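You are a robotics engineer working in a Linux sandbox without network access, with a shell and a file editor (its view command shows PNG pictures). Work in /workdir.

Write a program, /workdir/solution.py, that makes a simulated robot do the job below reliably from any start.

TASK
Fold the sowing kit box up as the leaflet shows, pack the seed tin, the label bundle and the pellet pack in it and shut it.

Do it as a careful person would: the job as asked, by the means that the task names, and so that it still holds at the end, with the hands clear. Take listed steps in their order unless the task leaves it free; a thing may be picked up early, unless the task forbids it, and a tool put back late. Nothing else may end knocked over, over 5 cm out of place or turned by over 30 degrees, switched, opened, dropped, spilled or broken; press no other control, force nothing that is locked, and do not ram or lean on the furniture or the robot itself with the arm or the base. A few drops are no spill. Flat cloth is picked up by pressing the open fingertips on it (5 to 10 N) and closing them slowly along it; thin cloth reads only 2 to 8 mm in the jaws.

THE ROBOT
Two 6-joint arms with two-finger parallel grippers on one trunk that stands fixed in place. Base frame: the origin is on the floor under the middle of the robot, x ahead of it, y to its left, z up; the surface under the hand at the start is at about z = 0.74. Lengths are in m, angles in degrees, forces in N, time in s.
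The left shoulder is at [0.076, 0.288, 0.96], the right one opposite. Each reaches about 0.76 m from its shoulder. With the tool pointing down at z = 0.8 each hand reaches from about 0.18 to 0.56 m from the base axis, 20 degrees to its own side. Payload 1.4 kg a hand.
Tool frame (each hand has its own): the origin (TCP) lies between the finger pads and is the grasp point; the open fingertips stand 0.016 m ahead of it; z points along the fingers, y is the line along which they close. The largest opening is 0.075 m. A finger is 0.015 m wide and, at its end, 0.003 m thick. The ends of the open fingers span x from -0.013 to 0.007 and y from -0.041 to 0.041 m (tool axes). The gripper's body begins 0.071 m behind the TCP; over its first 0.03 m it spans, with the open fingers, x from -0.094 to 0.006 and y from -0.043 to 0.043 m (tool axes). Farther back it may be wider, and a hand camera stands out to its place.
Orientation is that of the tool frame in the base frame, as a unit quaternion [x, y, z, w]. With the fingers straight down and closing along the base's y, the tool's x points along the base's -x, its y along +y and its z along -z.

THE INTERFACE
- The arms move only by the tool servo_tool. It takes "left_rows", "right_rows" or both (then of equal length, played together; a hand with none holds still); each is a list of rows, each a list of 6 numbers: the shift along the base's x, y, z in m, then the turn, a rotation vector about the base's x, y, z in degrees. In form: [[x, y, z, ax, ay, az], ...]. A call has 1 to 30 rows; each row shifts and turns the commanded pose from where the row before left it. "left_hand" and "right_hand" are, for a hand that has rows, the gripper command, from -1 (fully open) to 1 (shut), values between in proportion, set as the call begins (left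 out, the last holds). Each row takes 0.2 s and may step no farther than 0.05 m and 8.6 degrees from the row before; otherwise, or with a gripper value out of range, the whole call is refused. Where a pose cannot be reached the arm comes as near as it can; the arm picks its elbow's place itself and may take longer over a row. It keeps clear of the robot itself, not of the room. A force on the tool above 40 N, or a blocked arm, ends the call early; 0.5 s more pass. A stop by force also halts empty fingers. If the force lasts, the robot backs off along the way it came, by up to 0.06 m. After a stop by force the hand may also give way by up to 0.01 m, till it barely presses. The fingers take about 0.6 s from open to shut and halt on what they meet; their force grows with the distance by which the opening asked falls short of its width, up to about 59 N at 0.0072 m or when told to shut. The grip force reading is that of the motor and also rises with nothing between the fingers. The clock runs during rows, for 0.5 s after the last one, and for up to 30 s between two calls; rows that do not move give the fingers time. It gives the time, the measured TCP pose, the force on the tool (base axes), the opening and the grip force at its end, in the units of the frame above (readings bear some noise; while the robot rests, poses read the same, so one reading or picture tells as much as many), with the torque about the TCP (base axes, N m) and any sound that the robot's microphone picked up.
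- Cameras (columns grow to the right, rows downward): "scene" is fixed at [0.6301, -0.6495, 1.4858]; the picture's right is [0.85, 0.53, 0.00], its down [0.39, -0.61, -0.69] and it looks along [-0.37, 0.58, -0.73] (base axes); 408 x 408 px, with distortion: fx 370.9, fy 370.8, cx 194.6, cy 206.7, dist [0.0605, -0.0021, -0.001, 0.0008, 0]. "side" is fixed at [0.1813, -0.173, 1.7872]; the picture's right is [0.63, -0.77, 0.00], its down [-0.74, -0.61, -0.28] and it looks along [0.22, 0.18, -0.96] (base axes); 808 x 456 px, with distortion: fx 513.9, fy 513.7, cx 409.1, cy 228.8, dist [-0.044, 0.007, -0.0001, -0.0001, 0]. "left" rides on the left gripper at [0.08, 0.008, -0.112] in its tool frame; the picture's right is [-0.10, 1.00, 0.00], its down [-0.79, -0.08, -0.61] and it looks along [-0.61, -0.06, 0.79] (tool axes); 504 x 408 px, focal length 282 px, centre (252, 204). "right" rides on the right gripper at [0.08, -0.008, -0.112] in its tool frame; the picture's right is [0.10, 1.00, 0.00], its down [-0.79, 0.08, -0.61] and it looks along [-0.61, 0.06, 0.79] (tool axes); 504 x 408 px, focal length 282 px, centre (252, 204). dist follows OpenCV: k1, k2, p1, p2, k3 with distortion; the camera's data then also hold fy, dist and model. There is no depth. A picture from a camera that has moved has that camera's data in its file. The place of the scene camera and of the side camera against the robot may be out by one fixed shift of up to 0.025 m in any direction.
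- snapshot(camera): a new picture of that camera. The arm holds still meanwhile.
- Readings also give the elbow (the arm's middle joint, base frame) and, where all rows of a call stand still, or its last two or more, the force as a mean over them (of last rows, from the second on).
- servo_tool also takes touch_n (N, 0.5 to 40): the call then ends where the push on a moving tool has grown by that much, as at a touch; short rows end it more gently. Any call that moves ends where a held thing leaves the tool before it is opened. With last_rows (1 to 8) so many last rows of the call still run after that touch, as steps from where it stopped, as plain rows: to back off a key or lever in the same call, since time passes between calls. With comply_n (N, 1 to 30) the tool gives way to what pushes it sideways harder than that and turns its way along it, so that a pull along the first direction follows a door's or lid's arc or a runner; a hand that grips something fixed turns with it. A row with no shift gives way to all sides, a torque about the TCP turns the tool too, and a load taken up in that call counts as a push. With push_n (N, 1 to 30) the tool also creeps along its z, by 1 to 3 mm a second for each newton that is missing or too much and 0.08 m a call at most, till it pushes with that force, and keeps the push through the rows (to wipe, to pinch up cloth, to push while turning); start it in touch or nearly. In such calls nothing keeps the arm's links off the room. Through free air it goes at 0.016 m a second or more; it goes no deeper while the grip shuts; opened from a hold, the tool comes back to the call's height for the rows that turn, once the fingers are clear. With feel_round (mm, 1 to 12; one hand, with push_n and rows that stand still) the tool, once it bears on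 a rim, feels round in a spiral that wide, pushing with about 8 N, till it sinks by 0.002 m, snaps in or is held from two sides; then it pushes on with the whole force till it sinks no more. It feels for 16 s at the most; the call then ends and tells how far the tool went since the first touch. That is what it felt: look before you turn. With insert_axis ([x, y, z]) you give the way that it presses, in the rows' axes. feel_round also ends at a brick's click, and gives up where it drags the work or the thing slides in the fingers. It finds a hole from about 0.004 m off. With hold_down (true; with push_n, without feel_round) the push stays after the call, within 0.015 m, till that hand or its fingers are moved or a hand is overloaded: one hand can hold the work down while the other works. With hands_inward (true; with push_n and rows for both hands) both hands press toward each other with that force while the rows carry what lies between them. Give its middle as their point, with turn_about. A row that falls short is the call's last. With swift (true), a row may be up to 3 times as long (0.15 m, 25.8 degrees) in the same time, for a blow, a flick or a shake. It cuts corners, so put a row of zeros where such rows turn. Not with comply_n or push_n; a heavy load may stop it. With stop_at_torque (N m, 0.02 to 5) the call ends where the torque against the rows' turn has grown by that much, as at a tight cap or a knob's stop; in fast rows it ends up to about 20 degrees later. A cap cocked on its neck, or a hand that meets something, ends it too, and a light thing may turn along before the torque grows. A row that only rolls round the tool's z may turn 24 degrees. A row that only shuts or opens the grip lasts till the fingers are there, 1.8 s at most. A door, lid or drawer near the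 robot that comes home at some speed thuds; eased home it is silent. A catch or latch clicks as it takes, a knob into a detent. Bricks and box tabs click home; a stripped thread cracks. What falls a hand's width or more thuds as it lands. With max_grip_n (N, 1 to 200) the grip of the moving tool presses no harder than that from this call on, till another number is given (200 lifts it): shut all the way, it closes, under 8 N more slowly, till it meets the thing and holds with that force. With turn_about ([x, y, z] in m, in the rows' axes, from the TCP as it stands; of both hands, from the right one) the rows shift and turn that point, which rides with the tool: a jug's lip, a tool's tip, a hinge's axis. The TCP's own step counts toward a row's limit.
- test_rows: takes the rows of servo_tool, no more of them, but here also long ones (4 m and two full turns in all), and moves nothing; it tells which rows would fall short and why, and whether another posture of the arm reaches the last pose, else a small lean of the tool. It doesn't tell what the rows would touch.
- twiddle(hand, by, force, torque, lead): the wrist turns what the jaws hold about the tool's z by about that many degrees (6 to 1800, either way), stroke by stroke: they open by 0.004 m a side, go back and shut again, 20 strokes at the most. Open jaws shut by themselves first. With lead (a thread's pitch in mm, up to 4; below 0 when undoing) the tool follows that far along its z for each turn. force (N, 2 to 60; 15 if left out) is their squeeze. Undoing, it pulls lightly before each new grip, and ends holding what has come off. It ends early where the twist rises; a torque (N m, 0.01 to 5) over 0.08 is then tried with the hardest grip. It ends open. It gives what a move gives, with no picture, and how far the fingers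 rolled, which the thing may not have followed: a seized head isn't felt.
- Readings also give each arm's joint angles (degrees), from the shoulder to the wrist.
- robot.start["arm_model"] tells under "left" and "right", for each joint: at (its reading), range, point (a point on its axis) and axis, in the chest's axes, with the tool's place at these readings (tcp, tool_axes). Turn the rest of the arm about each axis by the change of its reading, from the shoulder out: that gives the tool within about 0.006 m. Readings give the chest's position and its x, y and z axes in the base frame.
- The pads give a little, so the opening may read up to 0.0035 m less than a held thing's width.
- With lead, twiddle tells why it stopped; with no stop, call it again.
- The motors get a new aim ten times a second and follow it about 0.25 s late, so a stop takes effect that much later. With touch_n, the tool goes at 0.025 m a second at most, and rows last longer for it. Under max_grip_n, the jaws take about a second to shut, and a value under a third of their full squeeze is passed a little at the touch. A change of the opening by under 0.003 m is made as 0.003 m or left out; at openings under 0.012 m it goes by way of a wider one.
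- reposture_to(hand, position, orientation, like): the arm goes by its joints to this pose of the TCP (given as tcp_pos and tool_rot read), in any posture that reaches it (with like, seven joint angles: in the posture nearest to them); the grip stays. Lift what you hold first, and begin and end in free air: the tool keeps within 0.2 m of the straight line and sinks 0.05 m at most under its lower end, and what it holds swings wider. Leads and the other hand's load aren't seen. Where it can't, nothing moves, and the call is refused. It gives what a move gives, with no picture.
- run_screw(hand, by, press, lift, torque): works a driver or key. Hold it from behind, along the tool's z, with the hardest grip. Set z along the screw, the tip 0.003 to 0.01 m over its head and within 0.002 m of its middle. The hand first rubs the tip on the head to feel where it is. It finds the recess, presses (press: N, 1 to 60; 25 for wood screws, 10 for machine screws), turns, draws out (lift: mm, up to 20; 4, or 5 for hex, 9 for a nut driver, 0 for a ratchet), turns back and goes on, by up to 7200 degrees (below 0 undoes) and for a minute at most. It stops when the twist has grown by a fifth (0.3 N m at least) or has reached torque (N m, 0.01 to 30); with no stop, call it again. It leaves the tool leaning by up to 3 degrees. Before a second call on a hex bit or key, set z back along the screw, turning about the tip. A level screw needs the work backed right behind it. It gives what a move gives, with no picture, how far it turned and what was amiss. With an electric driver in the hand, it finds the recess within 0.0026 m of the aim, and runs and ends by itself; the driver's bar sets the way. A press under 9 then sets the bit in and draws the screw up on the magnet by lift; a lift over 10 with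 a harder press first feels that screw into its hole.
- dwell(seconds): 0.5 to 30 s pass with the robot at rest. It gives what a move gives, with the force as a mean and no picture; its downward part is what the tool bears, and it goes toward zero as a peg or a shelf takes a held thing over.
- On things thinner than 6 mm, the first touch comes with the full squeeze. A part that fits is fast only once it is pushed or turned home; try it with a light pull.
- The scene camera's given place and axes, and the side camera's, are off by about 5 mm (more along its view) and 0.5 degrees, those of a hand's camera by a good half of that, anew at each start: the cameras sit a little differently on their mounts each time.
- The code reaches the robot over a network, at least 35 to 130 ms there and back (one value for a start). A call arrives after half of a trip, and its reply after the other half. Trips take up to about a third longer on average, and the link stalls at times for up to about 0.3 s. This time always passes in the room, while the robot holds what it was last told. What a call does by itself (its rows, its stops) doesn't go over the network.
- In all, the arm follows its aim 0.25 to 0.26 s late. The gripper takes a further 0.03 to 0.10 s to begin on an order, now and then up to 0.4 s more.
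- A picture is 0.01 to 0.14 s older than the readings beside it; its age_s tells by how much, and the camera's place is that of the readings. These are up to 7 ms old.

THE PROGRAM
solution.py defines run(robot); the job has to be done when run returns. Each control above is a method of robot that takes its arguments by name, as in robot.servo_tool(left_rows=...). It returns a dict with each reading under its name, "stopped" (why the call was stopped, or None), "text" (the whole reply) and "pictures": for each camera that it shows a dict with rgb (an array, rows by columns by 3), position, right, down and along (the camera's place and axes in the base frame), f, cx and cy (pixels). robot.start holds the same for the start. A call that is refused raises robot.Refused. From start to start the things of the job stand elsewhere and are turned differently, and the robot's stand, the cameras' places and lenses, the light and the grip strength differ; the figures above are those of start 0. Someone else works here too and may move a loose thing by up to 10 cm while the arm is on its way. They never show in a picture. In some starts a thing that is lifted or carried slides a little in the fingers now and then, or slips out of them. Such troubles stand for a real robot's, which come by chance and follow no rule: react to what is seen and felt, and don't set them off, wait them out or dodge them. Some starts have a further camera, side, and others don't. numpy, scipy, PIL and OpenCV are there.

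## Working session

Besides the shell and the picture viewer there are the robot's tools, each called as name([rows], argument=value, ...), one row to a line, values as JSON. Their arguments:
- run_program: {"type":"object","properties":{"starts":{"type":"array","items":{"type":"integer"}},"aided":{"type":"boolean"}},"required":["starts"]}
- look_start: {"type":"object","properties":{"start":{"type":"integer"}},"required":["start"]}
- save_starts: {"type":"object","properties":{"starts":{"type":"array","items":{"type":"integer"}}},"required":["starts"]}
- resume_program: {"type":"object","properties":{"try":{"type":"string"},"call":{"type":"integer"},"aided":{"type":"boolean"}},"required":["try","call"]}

Start 0 reads:
t: 0.0
left_tcp_pos: [0.3247, 0.0769, 0.952]
left_tool_rot: [0.001, 1.0, -0.002, 0.001]
left_force: [0.0, 0.1, 0.8]
left_ft_torque: [-0.04, -0.03, 0.01]
left_width: 0.0751
left_grip_force: 0.0
left_joint angles: [35.8, 24.1, 0.0, 81.6, 74.1, 89.8, 35.7]
left_elbow: [0.1638, 0.225, 1.2009]
right_tcp_pos: [0.3039, -0.2516, 1.0062]
right_tool_rot: [0.0, 1.0, 0.003, 0.0]
right_force: [0.0, 0.3, 0.1]
right_ft_torque: [-0.03, 0.02, -0.05]
right_width: 0.0751
right_grip_force: 0.1
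right_joint angles: [9.4, 4.5, 0.0, 94.0, 81.5, 89.7, 9.4]
right_elbow: [0.1001, -0.2932, 1.2231]
chest position: [0.0, -0.0, 0.96]
chest axes: [[1.0, -0.0002, 0.0], [0.0002, 1.0, 0.0], [0.0, 0.0, 1.0]]
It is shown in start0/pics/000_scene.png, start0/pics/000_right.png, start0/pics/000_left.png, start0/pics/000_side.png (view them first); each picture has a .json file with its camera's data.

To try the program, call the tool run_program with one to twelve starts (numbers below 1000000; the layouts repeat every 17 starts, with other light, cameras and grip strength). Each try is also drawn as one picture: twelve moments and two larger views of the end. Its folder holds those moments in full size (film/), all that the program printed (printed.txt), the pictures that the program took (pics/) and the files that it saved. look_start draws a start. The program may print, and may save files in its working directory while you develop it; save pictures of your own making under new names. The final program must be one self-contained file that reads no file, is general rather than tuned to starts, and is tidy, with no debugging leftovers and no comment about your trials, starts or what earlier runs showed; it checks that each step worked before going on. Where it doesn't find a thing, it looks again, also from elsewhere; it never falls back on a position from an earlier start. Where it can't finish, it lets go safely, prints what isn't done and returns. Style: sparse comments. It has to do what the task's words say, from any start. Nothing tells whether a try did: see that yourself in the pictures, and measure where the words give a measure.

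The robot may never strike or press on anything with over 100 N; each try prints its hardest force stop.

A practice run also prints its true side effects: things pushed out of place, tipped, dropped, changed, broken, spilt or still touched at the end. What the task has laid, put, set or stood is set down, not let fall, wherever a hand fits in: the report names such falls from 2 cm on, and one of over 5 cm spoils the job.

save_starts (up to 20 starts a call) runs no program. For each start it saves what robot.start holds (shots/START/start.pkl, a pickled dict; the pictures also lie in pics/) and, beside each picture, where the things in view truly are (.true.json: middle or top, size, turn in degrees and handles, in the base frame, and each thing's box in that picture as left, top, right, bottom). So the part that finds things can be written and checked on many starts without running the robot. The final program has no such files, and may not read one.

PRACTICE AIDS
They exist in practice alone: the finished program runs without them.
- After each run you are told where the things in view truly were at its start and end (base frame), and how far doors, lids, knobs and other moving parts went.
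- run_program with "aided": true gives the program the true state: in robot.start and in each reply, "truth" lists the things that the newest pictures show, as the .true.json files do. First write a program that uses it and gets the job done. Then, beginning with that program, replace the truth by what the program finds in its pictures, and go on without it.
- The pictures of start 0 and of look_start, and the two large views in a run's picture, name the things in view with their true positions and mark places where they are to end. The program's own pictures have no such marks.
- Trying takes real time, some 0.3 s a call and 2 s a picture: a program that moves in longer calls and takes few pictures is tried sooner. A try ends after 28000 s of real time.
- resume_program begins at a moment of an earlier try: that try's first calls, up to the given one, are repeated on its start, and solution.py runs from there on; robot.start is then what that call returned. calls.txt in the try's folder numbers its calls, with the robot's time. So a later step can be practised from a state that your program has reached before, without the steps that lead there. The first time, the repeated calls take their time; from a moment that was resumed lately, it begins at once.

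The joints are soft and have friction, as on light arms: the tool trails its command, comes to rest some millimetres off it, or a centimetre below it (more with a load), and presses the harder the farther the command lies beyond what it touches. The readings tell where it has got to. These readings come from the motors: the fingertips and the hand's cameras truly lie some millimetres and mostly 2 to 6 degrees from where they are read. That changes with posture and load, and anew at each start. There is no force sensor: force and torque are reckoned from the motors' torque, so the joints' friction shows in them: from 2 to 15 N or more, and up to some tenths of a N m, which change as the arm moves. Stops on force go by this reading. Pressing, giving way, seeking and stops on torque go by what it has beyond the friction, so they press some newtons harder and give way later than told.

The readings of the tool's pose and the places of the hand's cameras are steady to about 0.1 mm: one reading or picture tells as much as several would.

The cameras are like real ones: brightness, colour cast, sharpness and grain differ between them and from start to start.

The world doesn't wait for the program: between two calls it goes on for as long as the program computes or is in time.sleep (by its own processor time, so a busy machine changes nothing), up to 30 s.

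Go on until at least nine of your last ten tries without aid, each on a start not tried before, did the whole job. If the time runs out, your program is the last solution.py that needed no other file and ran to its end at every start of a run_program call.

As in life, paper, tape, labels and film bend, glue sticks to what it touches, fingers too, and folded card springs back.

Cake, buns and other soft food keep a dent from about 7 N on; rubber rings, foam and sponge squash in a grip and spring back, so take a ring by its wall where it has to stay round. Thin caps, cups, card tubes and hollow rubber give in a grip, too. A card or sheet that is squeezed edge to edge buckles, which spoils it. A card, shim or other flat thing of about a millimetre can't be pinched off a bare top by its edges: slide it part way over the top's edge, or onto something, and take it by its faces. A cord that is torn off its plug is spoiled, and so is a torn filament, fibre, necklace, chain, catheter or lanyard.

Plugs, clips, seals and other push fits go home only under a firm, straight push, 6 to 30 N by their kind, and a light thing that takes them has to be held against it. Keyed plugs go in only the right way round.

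```bash
cd /workdir; ls -laR . | head -60; for f in start0/pics/*.json; do echo $f; cat $f; echo; done; nproc; free -g; python3 -V
```

```text
.:
total 16
drwxr-xr-x  4 agent agent 4096 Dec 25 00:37 .
drwxr-xr-x 22 root  root  4096 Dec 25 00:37 ..
drwxr-xr-x  2 agent agent 4096 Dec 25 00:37 pics
drwxr-xr-x  3 agent agent 4096 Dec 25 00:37 start0

./pics:
total 8
drwxr-xr-x 2 agent agent 4096 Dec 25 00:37 .
drwxr-xr-x 4 agent agent 4096 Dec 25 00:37 ..

./start0:
total 12
drwxr-xr-x 3 agent agent 4096 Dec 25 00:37 .
drwxr-xr-x 4 agent agent 4096 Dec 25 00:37 ..
drwxr-xr-x 2 agent agent 4096 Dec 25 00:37 pics

./start0/pics:
total 1476
drwxr-xr-x 2 agent agent   4096 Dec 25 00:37 .
drwxr-xr-x 3 agent agent   4096 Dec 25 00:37 ..
-rw-r--r-- 1 agent agent    197 Jan  1  1970 000_left.json
-rw-r--r-- 1 agent agent 305951 Jan  1  1970 000_left.png
-rw-r--r-- 1 agent agent    195 Jan  1  1970 000_right.json
-rw-r--r-- 1 agent agent 323400 Jan  1  1970 000_right.png
-rw-r--r-- 1 agent agent    276 Jan  1  1970 000_scene.json
-rw-r--r-- 1 agent agent 274298 Jan  1  1970 000_scene.png
-rw-r--r-- 1 agent agent    276 Jan  1  1970 000_side.json
-rw-r--r-- 1 agent agent 581065 Jan  1  1970 000_side.png
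start0/pics/000_left.json
{"position": [0.2444, 0.085, 1.0635], "right": [0.098, 0.9952, -0.0041], "down": [0.788, -0.0751, 0.6111], "along": [0.6078, -0.0631, -0.7916], "f": 282.3, "cx": 252.0, "cy": 204.0, "age_s": 0.035}
start0/pics/000_right.json
{"position": [0.2233, -0.26, 1.1179], "right": [-0.099, 0.9951, 0.0057], "down": [0.7888, 0.075, 0.6102], "along": [0.6067, 0.0649, -0.7922], "f": 282.3, "cx": 252.0, "cy": 204.0, "age_s": 0.044}
start0/pics/000_scene.json
{"position": [0.6301, -0.6495, 1.4858], "right": [0.8468, 0.5319, 0.0], "down": [0.3863, -0.6149, -0.6875], "along": [-0.3657, 0.5822, -0.7262], "f": 370.9, "cx": 194.6, "cy": 206.7, "fy": 370.8, "dist": [0.0605, -0.0021, -0.001, 0.0008, 0], "model": "radial", "age_s": 0.047}
start0/pics/000_side.json
{"position": [0.1813, -0.173, 1.7872], "right": [0.6341, -0.7733, 0.0], "down": [-0.7428, -0.6091, -0.2782], "along": [0.2151, 0.1764, -0.9605], "f": 513.9, "cx": 409.1, "cy": 228.8, "fy": 513.7, "dist": [-0.044, 0.007, -0.0001, -0.0001, 0], "model": "radial", "age_s": 0.037}
2
               total        used        free      shared  buff/cache   available
Mem:               3           0           3           0           0           3
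Swap:              0           0           0
Python 3.13.15
```

View /workdir/start0/pics/000_scene.png

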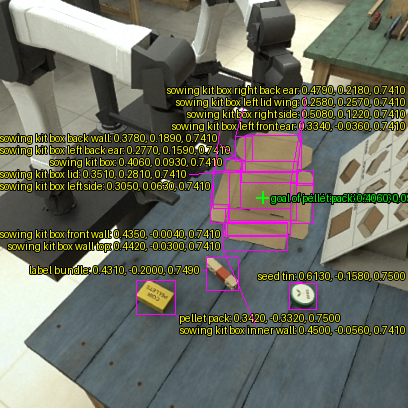

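View /workdir/start0/pics/000_side.png

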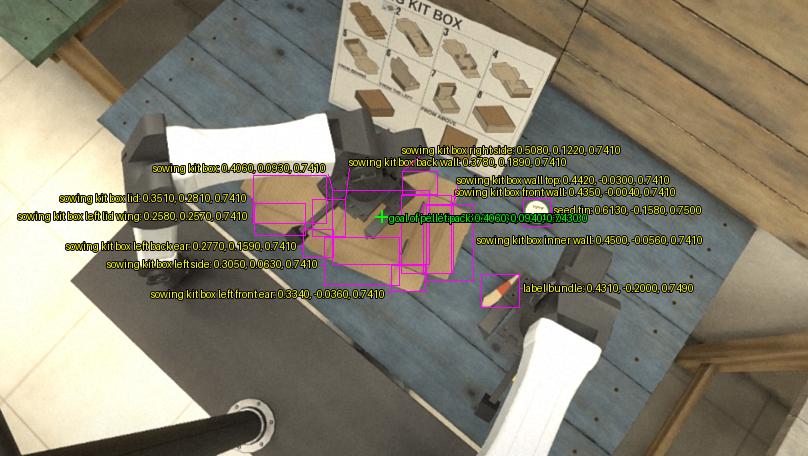

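View /workdir/start0/pics/000_left.png

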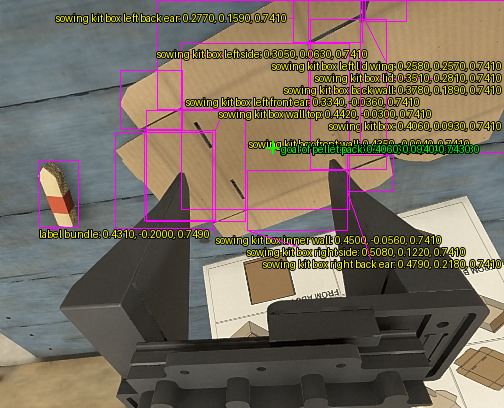

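View /workdir/start0/pics/000_right.png

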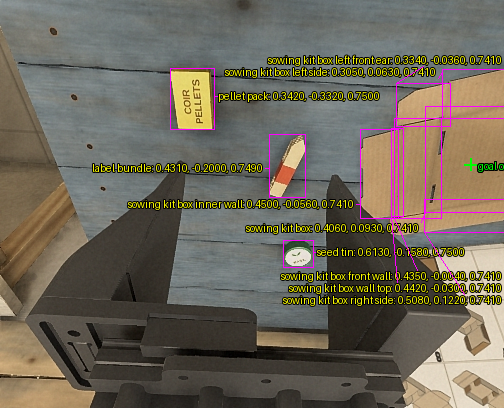

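save_starts(starts=[0,1,2,3,4,5,6,7,8,9,10,11,12,13,14,15,16])

```text
shots/0: start.pkl, pics/000_scene.true.json, pics/000_right.true.json, pics/000_left.true.json, pics/000_side.true.json
shots/1: start.pkl, pics/000_scene.true.json, pics/000_right.true.json, pics/000_left.true.json, pics/000_side.true.json
shots/2: start.pkl, pics/000_scene.true.json, pics/000_right.true.json, pics/000_left.true.json, pics/000_side.true.json
shots/3: start.pkl, pics/000_scene.true.json, pics/000_right.true.json, pics/000_left.true.json, pics/000_side.true.json
shots/4: start.pkl, pics/000_scene.true.json, pics/000_right.true.json, pics/000_left.true.json, pics/000_side.true.json
shots/5: start.pkl, pics/000_scene.true.json, pics/000_right.true.json, pics/000_left.true.json, pics/000_side.true.json
shots/6: start.pkl, pics/000_scene.true.json, pics/000_right.true.json, pics/000_left.true.json, pics/000_side.true.json
shots/7: start.pkl, pics/000_scene.true.json, pics/000_right.true.json, pics/000_left.true.json, pics/000_side.true.json
shots/8: start.pkl, pics/000_scene.true.json, pics/000_right.true.json, pics/000_left.true.json, pics/000_side.true.json
shots/9: start.pkl, pics/000_scene.true.json, pics/000_right.true.json, pics/000_left.true.json, pics/000_side.true.json
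shots/10: start.pkl, pics/000_scene.true.json, pics/000_right.true.json, pics/000_left.true.json, pics/000_side.true.json
shots/11: start.pkl, pics/000_scene.true.json, pics/000_right.true.json, pics/000_left.true.json, pics/000_side.true.json
shots/12: start.pkl, pics/000_scene.true.json, pics/000_right.true.json, pics/000_left.true.json, pics/000_side.true.json
shots/13: start.pkl, pics/000_scene.true.json, pics/000_right.true.json, pics/000_left.true.json, pics/000_side.true.json
shots/14: start.pkl, pics/000_scene.true.json, pics/000_right.true.json, pics/000_left.true.json, pics/000_side.true.json
shots/15: start.pkl, pics/000_scene.true.json, pics/000_right.true.json, pics/000_left.true.json, pics/000_side.true.json
shots/16: start.pkl, pics/000_scene.true.json, pics/000_right.true.json, pics/000_left.true.json, pics/000_side.true.json
```

```bash
cd /workdir; ls shots/0 shots/0/pics; python3 -c "
import pickle,pprint
s=pickle.load(open('shots/0/start.pkl','rb'))
for k,v in s.items():
    if k=='pictures':
        for c,p in v.items(): print(c,{a:(b.shape if a=='rgb' else b) for a,b in p.items()})
    else: print(k, v)
"; cat shots/0/pics/000_scene.true.json; pip list 2>/dev/null
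```

```text
shots/0:
pics
start.pkl

shots/0/pics:
000_left.json
000_left.png
000_left.true.json
000_right.json
000_right.png
000_right.true.json
000_scene.json
000_scene.png
000_scene.true.json
000_side.json
000_side.png
000_side.true.json
stopped None
text t: 0.0
left_tcp_pos: [0.3247, 0.0769, 0.952]
left_tool_rot: [0.001, 1.0, -0.002, 0.001]
left_force: [0.0, 0.1, 0.8]
left_ft_torque: [-0.04, -0.03, 0.01]
left_width: 0.0751
left_grip_force: 0.0
left_joint angles: [35.8, 24.1, 0.0, 81.6, 74.1, 89.8, 35.7]
left_elbow: [0.1638, 0.225, 1.2009]
right_tcp_pos: [0.3039, -0.2516, 1.0062]
right_tool_rot: [0.0, 1.0, 0.003, 0.0]
right_force: [0.0, 0.3, 0.1]
right_ft_torque: [-0.03, 0.02, -0.05]
right_width: 0.0751
right_grip_force: 0.1
right_joint angles: [9.4, 4.5, 0.0, 94.0, 81.5, 89.7, 9.4]
right_elbow: [0.1001, -0.2932, 1.2231]
chest position: [0.0, -0.0, 0.96]
chest axes: [[1.0, -0.0002, 0.0], [0.0002, 1.0, 0.0], [0.0, 0.0, 1.0]]
t 0.0
left_tcp_pos [0.3247, 0.0769, 0.952]
left_tool_rot [0.001, 1.0, -0.002, 0.001]
left_force [0.0, 0.1, 0.8]
left_ft_torque [-0.04, -0.03, 0.01]
left_width 0.0751
left_grip_force 0.0
left_joint angles [35.8, 24.1, 0.0, 81.6, 74.1, 89.8, 35.7]
left_elbow [0.1638, 0.225, 1.2009]
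right_tcp_pos [0.3039, -0.2516, 1.0062]
right_tool_rot [0.0, 1.0, 0.003, 0.0]
right_force [0.0, 0.3, 0.1]
right_ft_torque [-0.03, 0.02, -0.05]
right_width 0.0751
right_grip_force 0.1
right_joint angles [9.4, 4.5, 0.0, 94.0, 81.5, 89.7, 9.4]
right_elbow [0.1001, -0.2932, 1.2231]
chest position [0.0, -0.0, 0.96]
chest axes [[1.0, -0.0002, 0.0], [0.0002, 1.0, 0.0], [0.0, 0.0, 1.0]]
scene {'position': array([ 0.6301, -0.6495,  1.4858]), 'right': array([0.8468, 0.5319, 0.    ]), 'down': array([ 0.3863, -0.6149, -0.6875]), 'along': array([-0.3657,  0.5822, -0.7262]), 'f': 370.9, 'cx': 194.6, 'cy': 206.7, 'fy': 370.8, 'dist': array([ 0.0605, -0.0021, -0.001 ,  0.0008,  0.    ]), 'model': 'radial', 'age_s': 0.047, 'rgb': (408, 408, 3)}
right {'position': array([ 0.2233, -0.26  ,  1.1179]), 'right': array([-0.099 ,  0.9951,  0.0057]), 'down': array([0.7888, 0.075 , 0.6102]), 'along': array([ 0.6067,  0.0649, -0.7922]), 'f': 282.3, 'cx': 252.0, 'cy': 204.0, 'age_s': 0.044, 'rgb': (408, 504, 3)}
left {'position': array([0.2444, 0.085 , 1.0635]), 'right': array([ 0.098 ,  0.9952, -0.0041]), 'down': array([ 0.788 , -0.0751,  0.6111]), 'along': array([ 0.6078, -0.0631, -0.7916]), 'f': 282.3, 'cx': 252.0, 'cy': 204.0, 'age_s': 0.035, 'rgb': (408, 504, 3)}
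side {'position': array([ 0.1813, -0.173 ,  1.7872]), 'right': array([ 0.6341, -0.7733,  0.    ]), 'down': array([-0.7428, -0.6091, -0.2782]), 'along': array([ 0.2151,  0.1764, -0.9605]), 'f': 513.9, 'cx': 409.1, 'cy': 228.8, 'fy': 513.7, 'dist': array([-0.044 ,  0.007 , -0.0001, -0.0001,  0.    ]), 'model': 'radial', 'age_s': 0.037, 'rgb': (456, 808, 3)}
arm_model {'left': {'at': [35.78, 24.11, 0.0, 81.59, 74.11, 89.83, 35.68], 'range': [[-148.0, 173.0], [-88.0, 118.0], [0.0, 0.0], [2.0, 175.0], [-88.0, 88.0], [2.0, 178.0], [-118.0, 118.0]], 'point': [[0.06, 0.3, -0.0409], [0.0762, 0.2883, 0.0], [0.0762, 0.2883, 0.0], [0.1637, 0.2252, 0.241], [0.3682, 0.0778, 0.2324], [0.4005, 0.0546, 0.1585], [0.3685, 0.0775, 0.1231]], 'axis': [[0.0, 0.0, -1.0], [0.5847, 0.8113, 0.0], [0.0, 0.0, 0.0], [0.5847, 0.8113, 0.0], [0.5847, 0.8113, 0.0], [0.8113, -0.5847, 0.0033], [-0.0009, 0.0044, 1.0]], 'slides': [False, False, False, False, False, False, False], 'tcp': [0.3246, 0.077, -0.0079], 'tool_axes': [[-1.0, 0.0018, -0.0009], [0.0018, 1.0, -0.0044], [0.0009, -0.0044, -1.0]]}, 'right': {'at': [9.41, 4.48, 0.0, 93.98, 81.5, 89.72, 9.39], 'range': [[-148.0, 173.0], [-88.0, 118.0], [0.0, 0.0], [2.0, 175.0], [-88.0, 88.0], [2.0, 178.0], [-118.0, 118.0]], 'point': [[0.06, -0.3, -0.0409], [0.0797, -0.2967, 0.0], [0.0797, -0.2967, 0.0], [0.1, -0.2933, 0.2632], [0.3478, -0.2523, 0.2865], [0.3869, -0.2458, 0.2125], [0.3479, -0.2521, 0.1772]], 'axis': [[0.0, 0.0, 1.0], [-0.1635, 0.9865, 0.0], [0.0, 0.0, 0.0], [-0.1635, 0.9865, 0.0], [-0.1635, 0.9865, 0.0], [-0.9865, -0.1635, -0.0007], [-0.0001, 0.005, -1.0]], 'slides': [False, False, False, False, False, False, False], 'tcp': [0.3039, -0.2515, 0.0462], 'tool_axes': [[-1.0, -0.0003, 0.0001], [-0.0003, 1.0, 0.005], [-0.0001, 0.005, -1.0]]}}
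{"time_s": 0.0, "things": [{"name": "sowing kit box", "centre": [0.406, 0.093, 0.741], "size": [0.163, 0.153, 0.003], "yaw": 16.0, "tilt": 0, "foot_top_z": [0.74, 0.743], "box": [229, 172, 296, 220]}, {"name": "seed tin", "centre": [0.613, -0.158, 0.75], "size": [0.053, 0.053, 0.02], "yaw": 118.0, "tilt": 0, "foot_top_z": [0.74, 0.76], "box": [289, 283, 316, 309]}, {"name": "sowing kit box inside", "top": [0.406, 0.094, 0.743], "size": [0.136, 0.116], "yaw": 16.0}, {"name": "label bundle", "centre": [0.431, -0.2, 0.749], "size": [0.1, 0.02, 0.018], "yaw": -17.0, "tilt": 0, "foot_top_z": [0.74, 0.758], "box": [206, 257, 238, 290]}, {"name": "pellet pack", "centre": [0.342, -0.332, 0.75], "size": [0.07, 0.045, 0.02], "yaw": -178.0, "tilt": 0, "foot_top_z": [0.74, 0.76], "box": [136, 280, 175, 314]}, {"name": "sowing kit box left side", "centre": [0.305, 0.063, 0.741], "moves": "turns", "axis": [-0.28, 0.96, 0.0], "pivot": [0.328, 0.069, 0.741], "now": -0.0, "shut_open": [90.0, 0.0], "box": [213, 170, 240, 208]}, {"name": "sowing kit box left back ear", "centre": [0.277, 0.159, 0.741], "handles": [[0.28, 0.181, 0.741]], "moves": "turns", "axis": [0.96, 0.28, 0.0], "pivot": [0.284, 0.133, 0.741], "now": 0.0, "shut_open": [90.0, 0.0], "box": [225, 159, 242, 172]}, {"name": "sowing kit box left front ear", "centre": [0.334, -0.036, 0.741], "handles": [[0.35, -0.055, 0.741]], "moves": "turns", "axis": [-0.96, -0.28, 0.0], "pivot": [0.325, -0.008, 0.741], "now": -0.0, "shut_open": [90.0, 0.0], "box": [210, 204, 228, 223]}, {"name": "sowing kit box back wall", "centre": [0.378, 0.189, 0.741], "moves": "turns", "axis": [0.96, 0.28, 0.0], "pivot": [0.385, 0.166, 0.741], "now": -0.0, "shut_open": [90.0, 0.0], "box": [241, 161, 297, 182]}, {"name": "sowing kit box front wall", "centre":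 [0.435, -0.004, 0.741], "moves": "turns", "axis": [-0.96, -0.28, 0.0], "pivot": [0.428, 0.019, 0.741], "now": -0.0, "shut_open": [90.0, 0.0], "box": [225, 208, 290, 235]}, {"name": "sowing kit box wall top", "centre": [0.442, -0.03, 0.741], "moves": "turns", "axis": [-0.96, -0.28, 0.0], "pivot": [0.441, -0.027, 0.741], "now": -0.0, "shut_open": [90.0, 0.0], "box": [227, 222, 287, 236]}, {"name": "sowing kit box inner wall", "centre": [0.45, -0.056, 0.741], "handles": [[0.455, -0.071, 0.741]], "moves": "turns", "axis": [-0.96, -0.28, 0.0], "pivot": [0.443, -0.033, 0.741], "now": 0.0, "shut_open": [90.0, 0.0], "box": [223, 223, 287, 250]}, {"name": "sowing kit box right side", "centre": [0.508, 0.122, 0.741], "moves": "turns", "axis": [0.28, -0.96, 0.0], "pivot": [0.484, 0.116, 0.741], "now": -0.0, "shut_open": [90.0, 0.0], "box": [290, 183, 313, 223]}, {"name": "sowing kit box left lid wing", "centre": [0.258, 0.257, 0.741], "handles": [[0.242, 0.263, 0.741]], "moves": "turns", "axis": [-0.28, 0.96, 0.0], "pivot": [0.277, 0.259, 0.741], "now": 0.0, "shut_open": [90.0, 0.0], "box": [235, 136, 252, 161]}, {"name": "sowing kit box lid", "centre": [0.351, 0.281, 0.741], "moves": "turns", "axis": [0.96, 0.28, 0.0], "pivot": [0.371, 0.212, 0.741], "now": 0.0, "shut_open": [90.0, 0.0], "box": [245, 135, 301, 171]}, {"name": "sowing kit box right back ear", "centre": [0.479, 0.218, 0.741], "handles": [[0.469, 0.237, 0.741]], "moves": "turns", "axis": [0.96, 0.28, 0.0], "pivot": [0.487, 0.193, 0.741], "now": 0.0, "shut_open": [90.0, 0.0], "box": [297, 170, 313, 185]}]}
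```

```bash
cd /workdir; cat > tr.py <<'E'
import json,glob,sys
for s in range(17):
    th={}
    for f in glob.glob(f'shots/{s}/pics/*.true.json'):
        for t in json.load(open(f))['things']:
            th[t['name']]=t
    print('START',s)
    for n,t in th.items():
        if s==0 or 'moves' not in t:
            print('  ',n,{k:v for k,v in t.items() if k not in('name','box')})
E
python3 tr.py; python3 - <<'E'
from PIL import Image
W=Image.new('RGB',(408*4,408*3))
for i in range(12):
    W.paste(Image.open(f'/workdir/shots/{i}/pics/000_scene.png').resize((408,408)),((i%4)*408,(i//4)*408))
W.save('/workdir/pics/m1.png')
for i in range(17):
    print(i,[Image.open(f'/workdir/shots/{i}/pics/000_{c}.png').size for c in ('scene','side','left','right')])
E
```

```text
START 0
   sowing kit box {'centre': [0.406, 0.093, 0.741], 'size': [0.163, 0.153, 0.003], 'yaw': 16.0, 'tilt': 0, 'foot_top_z': [0.74, 0.743]}
   seed tin {'centre': [0.613, -0.158, 0.75], 'size': [0.053, 0.053, 0.02], 'yaw': 118.0, 'tilt': 0, 'foot_top_z': [0.74, 0.76]}
   sowing kit box inside {'top': [0.406, 0.094, 0.743], 'size': [0.136, 0.116], 'yaw': 16.0}
   label bundle {'centre': [0.431, -0.2, 0.749], 'size': [0.1, 0.02, 0.018], 'yaw': -17.0, 'tilt': 0, 'foot_top_z': [0.74, 0.758]}
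   pellet pack {'centre': [0.342, -0.332, 0.75], 'size': [0.07, 0.045, 0.02], 'yaw': -178.0, 'tilt': 0, 'foot_top_z': [0.74, 0.76]}
   sowing kit box left side {'centre': [0.305, 0.063, 0.741], 'moves': 'turns', 'axis': [-0.28, 0.96, 0.0], 'pivot': [0.328, 0.069, 0.741], 'now': -0.0, 'shut_open': [90.0, 0.0]}
   sowing kit box left back ear {'centre': [0.277, 0.159, 0.741], 'handles': [[0.28, 0.181, 0.741]], 'moves': 'turns', 'axis': [0.96, 0.28, 0.0], 'pivot': [0.284, 0.133, 0.741], 'now': 0.0, 'shut_open': [90.0, 0.0]}
   sowing kit box left front ear {'centre': [0.334, -0.036, 0.741], 'handles': [[0.35, -0.055, 0.741]], 'moves': 'turns', 'axis': [-0.96, -0.28, 0.0], 'pivot': [0.325, -0.008, 0.741], 'now': -0.0, 'shut_open': [90.0, 0.0]}
   sowing kit box back wall {'centre': [0.378, 0.189, 0.741], 'moves': 'turns', 'axis': [0.96, 0.28, 0.0], 'pivot': [0.385, 0.166, 0.741], 'now': -0.0, 'shut_open': [90.0, 0.0]}
   sowing kit box front wall {'centre': [0.435, -0.004, 0.741], 'moves': 'turns', 'axis': [-0.96, -0.28, 0.0], 'pivot': [0.428, 0.019, 0.741], 'now': -0.0, 'shut_open': [90.0, 0.0]}
   sowing kit box wall top {'centre': [0.442, -0.03, 0.741], 'moves': 'turns', 'axis': [-0.96, -0.28, 0.0], 'pivot': [0.441, -0.027, 0.741], 'now': -0.0, 'shut_open': [90.0, 0.0]}
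   sowing kit box inner wall {'centre': [0.45, -0.056, 0.741], 'handles': [[0.455, -0.071, 0.741]], 'moves': 'turns', 'axis': [-0.96, -0.28, 0.0], 'pivot': [0.443, -0.033, 0.741], 'now': 0.0, 'shut_open': [90.0, 0.0]}
   sowing kit box right side {'centre': [0.508, 0.122, 0.741], 'moves': 'turns', 'axis': [0.28, -0.96, 0.0], 'pivot': [0.484, 0.116, 0.741], 'now': -0.0, 'shut_open': [90.0, 0.0]}
   sowing kit box left lid wing {'centre': [0.258, 0.257, 0.741], 'handles': [[0.242, 0.263, 0.741]], 'moves': 'turns', 'axis': [-0.28, 0.96, 0.0], 'pivot': [0.277, 0.259, 0.741], 'now': 0.0, 'shut_open': [90.0, 0.0]}
   sowing kit box lid {'centre': [0.351, 0.281, 0.741], 'moves': 'turns', 'axis': [0.96, 0.28, 0.0], 'pivot': [0.371, 0.212, 0.741], 'now': 0.0, 'shut_open': [90.0, 0.0]}
   sowing kit box right back ear {'centre': [0.479, 0.218, 0.741], 'handles': [[0.469, 0.237, 0.741]], 'moves': 'turns', 'axis': [0.96, 0.28, 0.0], 'pivot': [0.487, 0.193, 0.741], 'now': 0.0, 'shut_open': [90.0, 0.0]}
START 1
   sowing kit box {'centre': [0.385, 0.115, 0.741], 'size': [0.163, 0.153, 0.003], 'yaw': 43.0, 'tilt': 0, 'foot_top_z': [0.74, 0.743]}
   seed tin {'centre': [0.519, -0.279, 0.75], 'size': [0.053, 0.053, 0.02], 'yaw': 110.0, 'tilt': 0, 'foot_top_z': [0.74, 0.76]}
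   sowing kit box inside {'top': [0.384, 0.116, 0.743], 'size': [0.136, 0.116], 'yaw': 43.0}
   label bundle {'centre': [0.606, -0.052, 0.749], 'size': [0.1, 0.02, 0.018], 'yaw': 156.0, 'tilt': 0, 'foot_top_z': [0.74, 0.758]}
   pellet pack {'centre': [0.474, -0.129, 0.75], 'size': [0.07, 0.045, 0.02], 'yaw': -116.0, 'tilt': 0, 'foot_top_z': [0.74, 0.76]}
START 2
   sowing kit box {'centre': [0.368, 0.241, 0.741], 'size': [0.163, 0.153, 0.003], 'yaw': -3.0, 'tilt': 0, 'foot_top_z': [0.74, 0.743]}
   seed tin {'centre': [0.505, -0.062, 0.75], 'size': [0.053, 0.053, 0.02], 'yaw': -78.0, 'tilt': 0, 'foot_top_z': [0.74, 0.76]}
   sowing kit box inside {'top': [0.368, 0.243, 0.743], 'size': [0.136, 0.116], 'yaw': -3.0}
   label bundle {'centre': [0.299, -0.031, 0.749], 'size': [0.1, 0.02, 0.018], 'yaw': 66.0, 'tilt': 0, 'foot_top_z': [0.74, 0.758]}
   pellet pack {'centre': [0.428, -0.035, 0.75], 'size': [0.07, 0.045, 0.02], 'yaw': 77.0, 'tilt': 0, 'foot_top_z': [0.74, 0.76]}
START 3
   sowing kit box {'centre': [0.325, 0.219, 0.741], 'size': [0.163, 0.153, 0.003], 'yaw': -14.0, 'tilt': 0, 'foot_top_z': [0.74, 0.743]}
   seed tin {'centre': [0.45, -0.058, 0.75], 'size': [0.053, 0.053, 0.02], 'yaw': 179.0, 'tilt': 0, 'foot_top_z': [0.74, 0.76]}
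   sowing kit box inside {'top': [0.325, 0.221, 0.743], 'size': [0.136, 0.116], 'yaw': -14.0}
   label bundle {'centre': [0.359, -0.134, 0.749], 'size': [0.1, 0.02, 0.018], 'yaw': -114.0, 'tilt': 0, 'foot_top_z': [0.74, 0.758]}
   pellet pack {'centre': [0.453, -0.212, 0.75], 'size': [0.07, 0.045, 0.02], 'yaw': 128.0, 'tilt': 0, 'foot_top_z': [0.74, 0.76]}
START 4
   sowing kit box {'centre': [0.396, 0.126, 0.741], 'size': [0.163, 0.153, 0.003], 'yaw': -4.0, 'tilt': 0, 'foot_top_z': [0.74, 0.743]}
   seed tin {'centre': [0.64, -0.06, 0.75], 'size': [0.053, 0.053, 0.02], 'yaw': 154.0, 'tilt': 0, 'foot_top_z': [0.74, 0.76]}
   sowing kit box inside {'top': [0.396, 0.128, 0.743], 'size': [0.136, 0.116], 'yaw': -4.0}
   label bundle {'centre': [0.54, -0.19, 0.749], 'size': [0.1, 0.02, 0.018], 'yaw': 154.0, 'tilt': 0, 'foot_top_z': [0.74, 0.758]}
   pellet pack {'centre': [0.535, -0.094, 0.75], 'size': [0.07, 0.045, 0.02], 'yaw': -54.0, 'tilt': 0, 'foot_top_z': [0.74, 0.76]}
START 5
   sowing kit box {'centre': [0.418, 0.25, 0.741], 'size': [0.163, 0.153, 0.003], 'yaw': -11.0, 'tilt': 0, 'foot_top_z': [0.74, 0.743]}
   seed tin {'centre': [0.501, -0.011, 0.75], 'size': [0.053, 0.053, 0.02], 'yaw': 158.0, 'tilt': 0, 'foot_top_z': [0.74, 0.76]}
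   sowing kit box inside {'top': [0.418, 0.252, 0.743], 'size': [0.136, 0.116], 'yaw': -11.0}
   label bundle {'centre': [0.571, -0.135, 0.749], 'size': [0.1, 0.02, 0.018], 'yaw': -155.0, 'tilt': 0, 'foot_top_z': [0.74, 0.758]}
   pellet pack {'centre': [0.341, -0.144, 0.75], 'size': [0.07, 0.045, 0.02], 'yaw': 63.0, 'tilt': 0, 'foot_top_z': [0.74, 0.76]}
START 6
   sowing kit box {'centre': [0.45, 0.149, 0.741], 'size': [0.163, 0.153, 0.003], 'yaw': -21.0, 'tilt': 0, 'foot_top_z': [0.74, 0.743]}
   seed tin {'centre': [0.719, -0.104, 0.75], 'size': [0.053, 0.053, 0.02], 'yaw': 8.0, 'tilt': 0, 'foot_top_z': [0.74, 0.76]}
   sowing kit box inside {'top': [0.451, 0.15, 0.743], 'size': [0.136, 0.116], 'yaw': -21.0}
   label bundle {'centre': [0.641, -0.238, 0.749], 'size': [0.1, 0.02, 0.018], 'yaw': 179.0, 'tilt': 0, 'foot_top_z': [0.74, 0.758]}
   pellet pack {'centre': [0.483, -0.146, 0.75], 'size': [0.07, 0.045, 0.02], 'yaw': -46.0, 'tilt': 0, 'foot_top_z': [0.74, 0.76]}
START 7
   sowing kit box {'centre': [0.413, 0.3, 0.741], 'size': [0.163, 0.153, 0.003], 'yaw': 27.0, 'tilt': 0, 'foot_top_z': [0.74, 0.743]}
   seed tin {'centre': [0.537, -0.134, 0.75], 'size': [0.053, 0.053, 0.02], 'yaw': -30.0, 'tilt': 0, 'foot_top_z': [0.74, 0.76]}
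   sowing kit box inside {'top': [0.412, 0.302, 0.743], 'size': [0.136, 0.116], 'yaw': 27.0}
   label bundle {'centre': [0.623, -0.007, 0.749], 'size': [0.1, 0.02, 0.018], 'yaw': 121.0, 'tilt': 0, 'foot_top_z': [0.74, 0.758]}
   pellet pack {'centre': [0.453, 0.057, 0.75], 'size': [0.07, 0.045, 0.02], 'yaw': -16.0, 'tilt': 0, 'foot_top_z': [0.74, 0.76]}
START 8
   sowing kit box {'centre': [0.313, 0.242, 0.741], 'size': [0.163, 0.153, 0.003], 'yaw': -22.0, 'tilt': 0, 'foot_top_z': [0.74, 0.743]}
   seed tin {'centre': [0.494, 0.183, 0.75], 'size': [0.053, 0.053, 0.02], 'yaw': 12.0, 'tilt': 0, 'foot_top_z': [0.74, 0.76]}
   sowing kit box inside {'top': [0.313, 0.244, 0.743], 'size': [0.136, 0.116], 'yaw': -22.0}
   label bundle {'centre': [0.395, -0.089, 0.749], 'size': [0.1, 0.02, 0.018], 'yaw': 75.0, 'tilt': 0, 'foot_top_z': [0.74, 0.758]}
   pellet pack {'centre': [0.293, -0.036, 0.75], 'size': [0.07, 0.045, 0.02], 'yaw': -24.0, 'tilt': 0, 'foot_top_z': [0.74, 0.76]}
START 9
   sowing kit box {'centre': [0.43, 0.21, 0.742], 'size': [0.163, 0.153, 0.003], 'yaw': -15.0, 'tilt': 0, 'foot_top_z': [0.74, 0.743]}
   seed tin {'centre': [0.527, -0.131, 0.75], 'size': [0.053, 0.053, 0.02], 'yaw': -91.0, 'tilt': 0, 'foot_top_z': [0.74, 0.76]}
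   sowing kit box inside {'top': [0.43, 0.211, 0.743], 'size': [0.136, 0.116], 'yaw': -15.0}
   label bundle {'centre': [0.298, -0.073, 0.749], 'size': [0.1, 0.02, 0.018], 'yaw': 77.0, 'tilt': 0, 'foot_top_z': [0.74, 0.758]}
   pellet pack {'centre': [0.44, -0.049, 0.75], 'size': [0.07, 0.045, 0.02], 'yaw': 77.0, 'tilt': 0, 'foot_top_z': [0.74, 0.76]}
START 10
   sowing kit box {'centre': [0.456, 0.175, 0.741], 'size': [0.163, 0.153, 0.003], 'yaw': 2.0, 'tilt': 0, 'foot_top_z': [0.74, 0.743]}
   seed tin {'centre': [0.634, -0.216, 0.75], 'size': [0.053, 0.053, 0.02], 'yaw': -161.0, 'tilt': 0, 'foot_top_z': [0.74, 0.76]}
   sowing kit box inside {'top': [0.456, 0.177, 0.743], 'size': [0.136, 0.116], 'yaw': 2.0}
   label bundle {'centre': [0.637, 0.006, 0.749], 'size': [0.1, 0.02, 0.018], 'yaw': 128.0, 'tilt': 0, 'foot_top_z': [0.74, 0.758]}
   pellet pack {'centre': [0.499, -0.116, 0.75], 'size': [0.07, 0.045, 0.02], 'yaw': -159.0, 'tilt': 0, 'foot_top_z': [0.74, 0.76]}
START 11
   sowing kit box {'centre': [0.496, 0.133, 0.741], 'size': [0.163, 0.153, 0.003], 'yaw': 13.0, 'tilt': 0, 'foot_top_z': [0.74, 0.743]}
   seed tin {'centre': [0.539, -0.292, 0.75], 'size': [0.053, 0.053, 0.02], 'yaw': -161.0, 'tilt': 0, 'foot_top_z': [0.74, 0.76]}
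   sowing kit box inside {'top': [0.496, 0.135, 0.743], 'size': [0.136, 0.116], 'yaw': 13.0}
   label bundle {'centre': [0.597, -0.148, 0.749], 'size': [0.1, 0.02, 0.018], 'yaw': 162.0, 'tilt': 0, 'foot_top_z': [0.74, 0.758]}
   pellet pack {'centre': [0.469, -0.144, 0.75], 'size': [0.07, 0.045, 0.02], 'yaw': -174.0, 'tilt': 0, 'foot_top_z': [0.74, 0.76]}
START 12
   sowing kit box {'centre': [0.374, 0.121, 0.741], 'size': [0.163, 0.153, 0.003], 'yaw': 2.0, 'tilt': 0, 'foot_top_z': [0.74, 0.743]}
   seed tin {'centre': [0.378, -0.208, 0.75], 'size': [0.053, 0.053, 0.02], 'yaw': -127.0, 'tilt': 0, 'foot_top_z': [0.74, 0.76]}
   sowing kit box inside {'top': [0.374, 0.122, 0.743], 'size': [0.136, 0.116], 'yaw': 2.0}
   label bundle {'centre': [0.566, -0.202, 0.749], 'size': [0.1, 0.02, 0.018], 'yaw': 37.0, 'tilt': 0, 'foot_top_z': [0.74, 0.758]}
   pellet pack {'centre': [0.691, -0.197, 0.75], 'size': [0.07, 0.045, 0.02], 'yaw': 155.0, 'tilt': 0, 'foot_top_z': [0.74, 0.76]}
START 13
   sowing kit box {'centre': [0.459, 0.148, 0.741], 'size': [0.163, 0.153, 0.003], 'yaw': 18.0, 'tilt': 0, 'foot_top_z': [0.74, 0.743]}
   seed tin {'centre': [0.531, -0.086, 0.75], 'size': [0.053, 0.053, 0.02], 'yaw': 12.0, 'tilt': 0, 'foot_top_z': [0.74, 0.76]}
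   sowing kit box inside {'top': [0.459, 0.15, 0.743], 'size': [0.136, 0.116], 'yaw': 18.0}
   label bundle {'centre': [0.753, -0.137, 0.749], 'size': [0.1, 0.02, 0.018], 'yaw': -131.0, 'tilt': 0, 'foot_top_z': [0.74, 0.758]}
   pellet pack {'centre': [0.559, -0.287, 0.75], 'size': [0.07, 0.045, 0.02], 'yaw': -12.0, 'tilt': 0, 'foot_top_z': [0.74, 0.76]}
START 14
   sowing kit box {'centre': [0.335, 0.244, 0.741], 'size': [0.163, 0.153, 0.003], 'yaw': 11.0, 'tilt': 0, 'foot_top_z': [0.74, 0.743]}
   seed tin {'centre': [0.469, 0.04, 0.75], 'size': [0.053, 0.053, 0.02], 'yaw': 39.0, 'tilt': 0, 'foot_top_z': [0.74, 0.76]}
   sowing kit box inside {'top': [0.335, 0.245, 0.743], 'size': [0.136, 0.116], 'yaw': 11.0}
   label bundle {'centre': [0.56, 0.085, 0.749], 'size': [0.1, 0.02, 0.018], 'yaw': 89.0, 'tilt': 0, 'foot_top_z': [0.74, 0.758]}
   pellet pack {'centre': [0.301, -0.016, 0.75], 'size': [0.07, 0.045, 0.02], 'yaw': 167.0, 'tilt': 0, 'foot_top_z': [0.74, 0.76]}
START 15
   sowing kit box {'centre': [0.383, 0.103, 0.741], 'size': [0.163, 0.153, 0.003], 'yaw': -13.0, 'tilt': 0, 'foot_top_z': [0.74, 0.743]}
   seed tin {'centre': [0.293, -0.179, 0.75], 'size': [0.053, 0.053, 0.02], 'yaw': -11.0, 'tilt': 0, 'foot_top_z': [0.74, 0.76]}
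   sowing kit box inside {'top': [0.383, 0.105, 0.743], 'size': [0.136, 0.116], 'yaw': -13.0}
   label bundle {'centre': [0.535, -0.165, 0.749], 'size': [0.1, 0.02, 0.018], 'yaw': -136.0, 'tilt': 0, 'foot_top_z': [0.74, 0.758]}
   pellet pack {'centre': [0.424, -0.254, 0.75], 'size': [0.07, 0.045, 0.02], 'yaw': 29.0, 'tilt': 0, 'foot_top_z': [0.74, 0.76]}
START 16
   sowing kit box {'centre': [0.342, 0.128, 0.741], 'size': [0.163, 0.153, 0.003], 'yaw': 167.0, 'tilt': 0, 'foot_top_z': [0.74, 0.743]}
   seed tin {'centre': [0.546, -0.12, 0.75], 'size': [0.053, 0.053, 0.02], 'yaw': -90.0, 'tilt': 0, 'foot_top_z': [0.74, 0.76]}
   sowing kit box inside {'top': [0.342, 0.126, 0.743], 'size': [0.136, 0.116], 'yaw': 167.0}
   label bundle {'centre': [0.344, -0.275, 0.749], 'size': [0.1, 0.02, 0.018], 'yaw': 112.0, 'tilt': 0, 'foot_top_z': [0.74, 0.758]}
   pellet pack {'centre': [0.564, -0.232, 0.75], 'size': [0.07, 0.045, 0.02], 'yaw': 14.0, 'tilt': 0, 'foot_top_z': [0.74, 0.76]}
0 [(408, 408), (808, 456), (504, 408), (504, 408)]
1 [(408, 408), (808, 456), (504, 408), (504, 408)]
2 [(408, 408), (808, 456), (504, 408), (504, 408)]
3 [(408, 408), (808, 456), (504, 408), (504, 408)]
4 [(408, 408), (808, 456), (504, 408), (504, 408)]
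5 [(408, 408), (808, 456), (504, 408), (504, 408)]
6 [(408, 408), (808, 456), (504, 408), (504, 408)]
7 [(408, 408), (808, 456), (504, 408), (504, 408)]
8 [(408, 408), (808, 456), (504, 408), (504, 408)]
9 [(408, 408), (808, 456), (504, 408), (504, 408)]
10 [(408, 408), (808, 456), (504, 408), (504, 408)]
11 [(408, 408), (808, 456), (504, 408), (504, 408)]
12 [(408, 408), (808, 456), (504, 408), (504, 408)]
13 [(408, 408), (808, 456), (504, 408), (504, 408)]
14 [(408, 408), (808, 456), (504, 408), (504, 408)]
15 [(408, 408), (808, 456), (504, 408), (504, 408)]
16 [(408, 408), (808, 456), (504, 408), (504, 408)]
```

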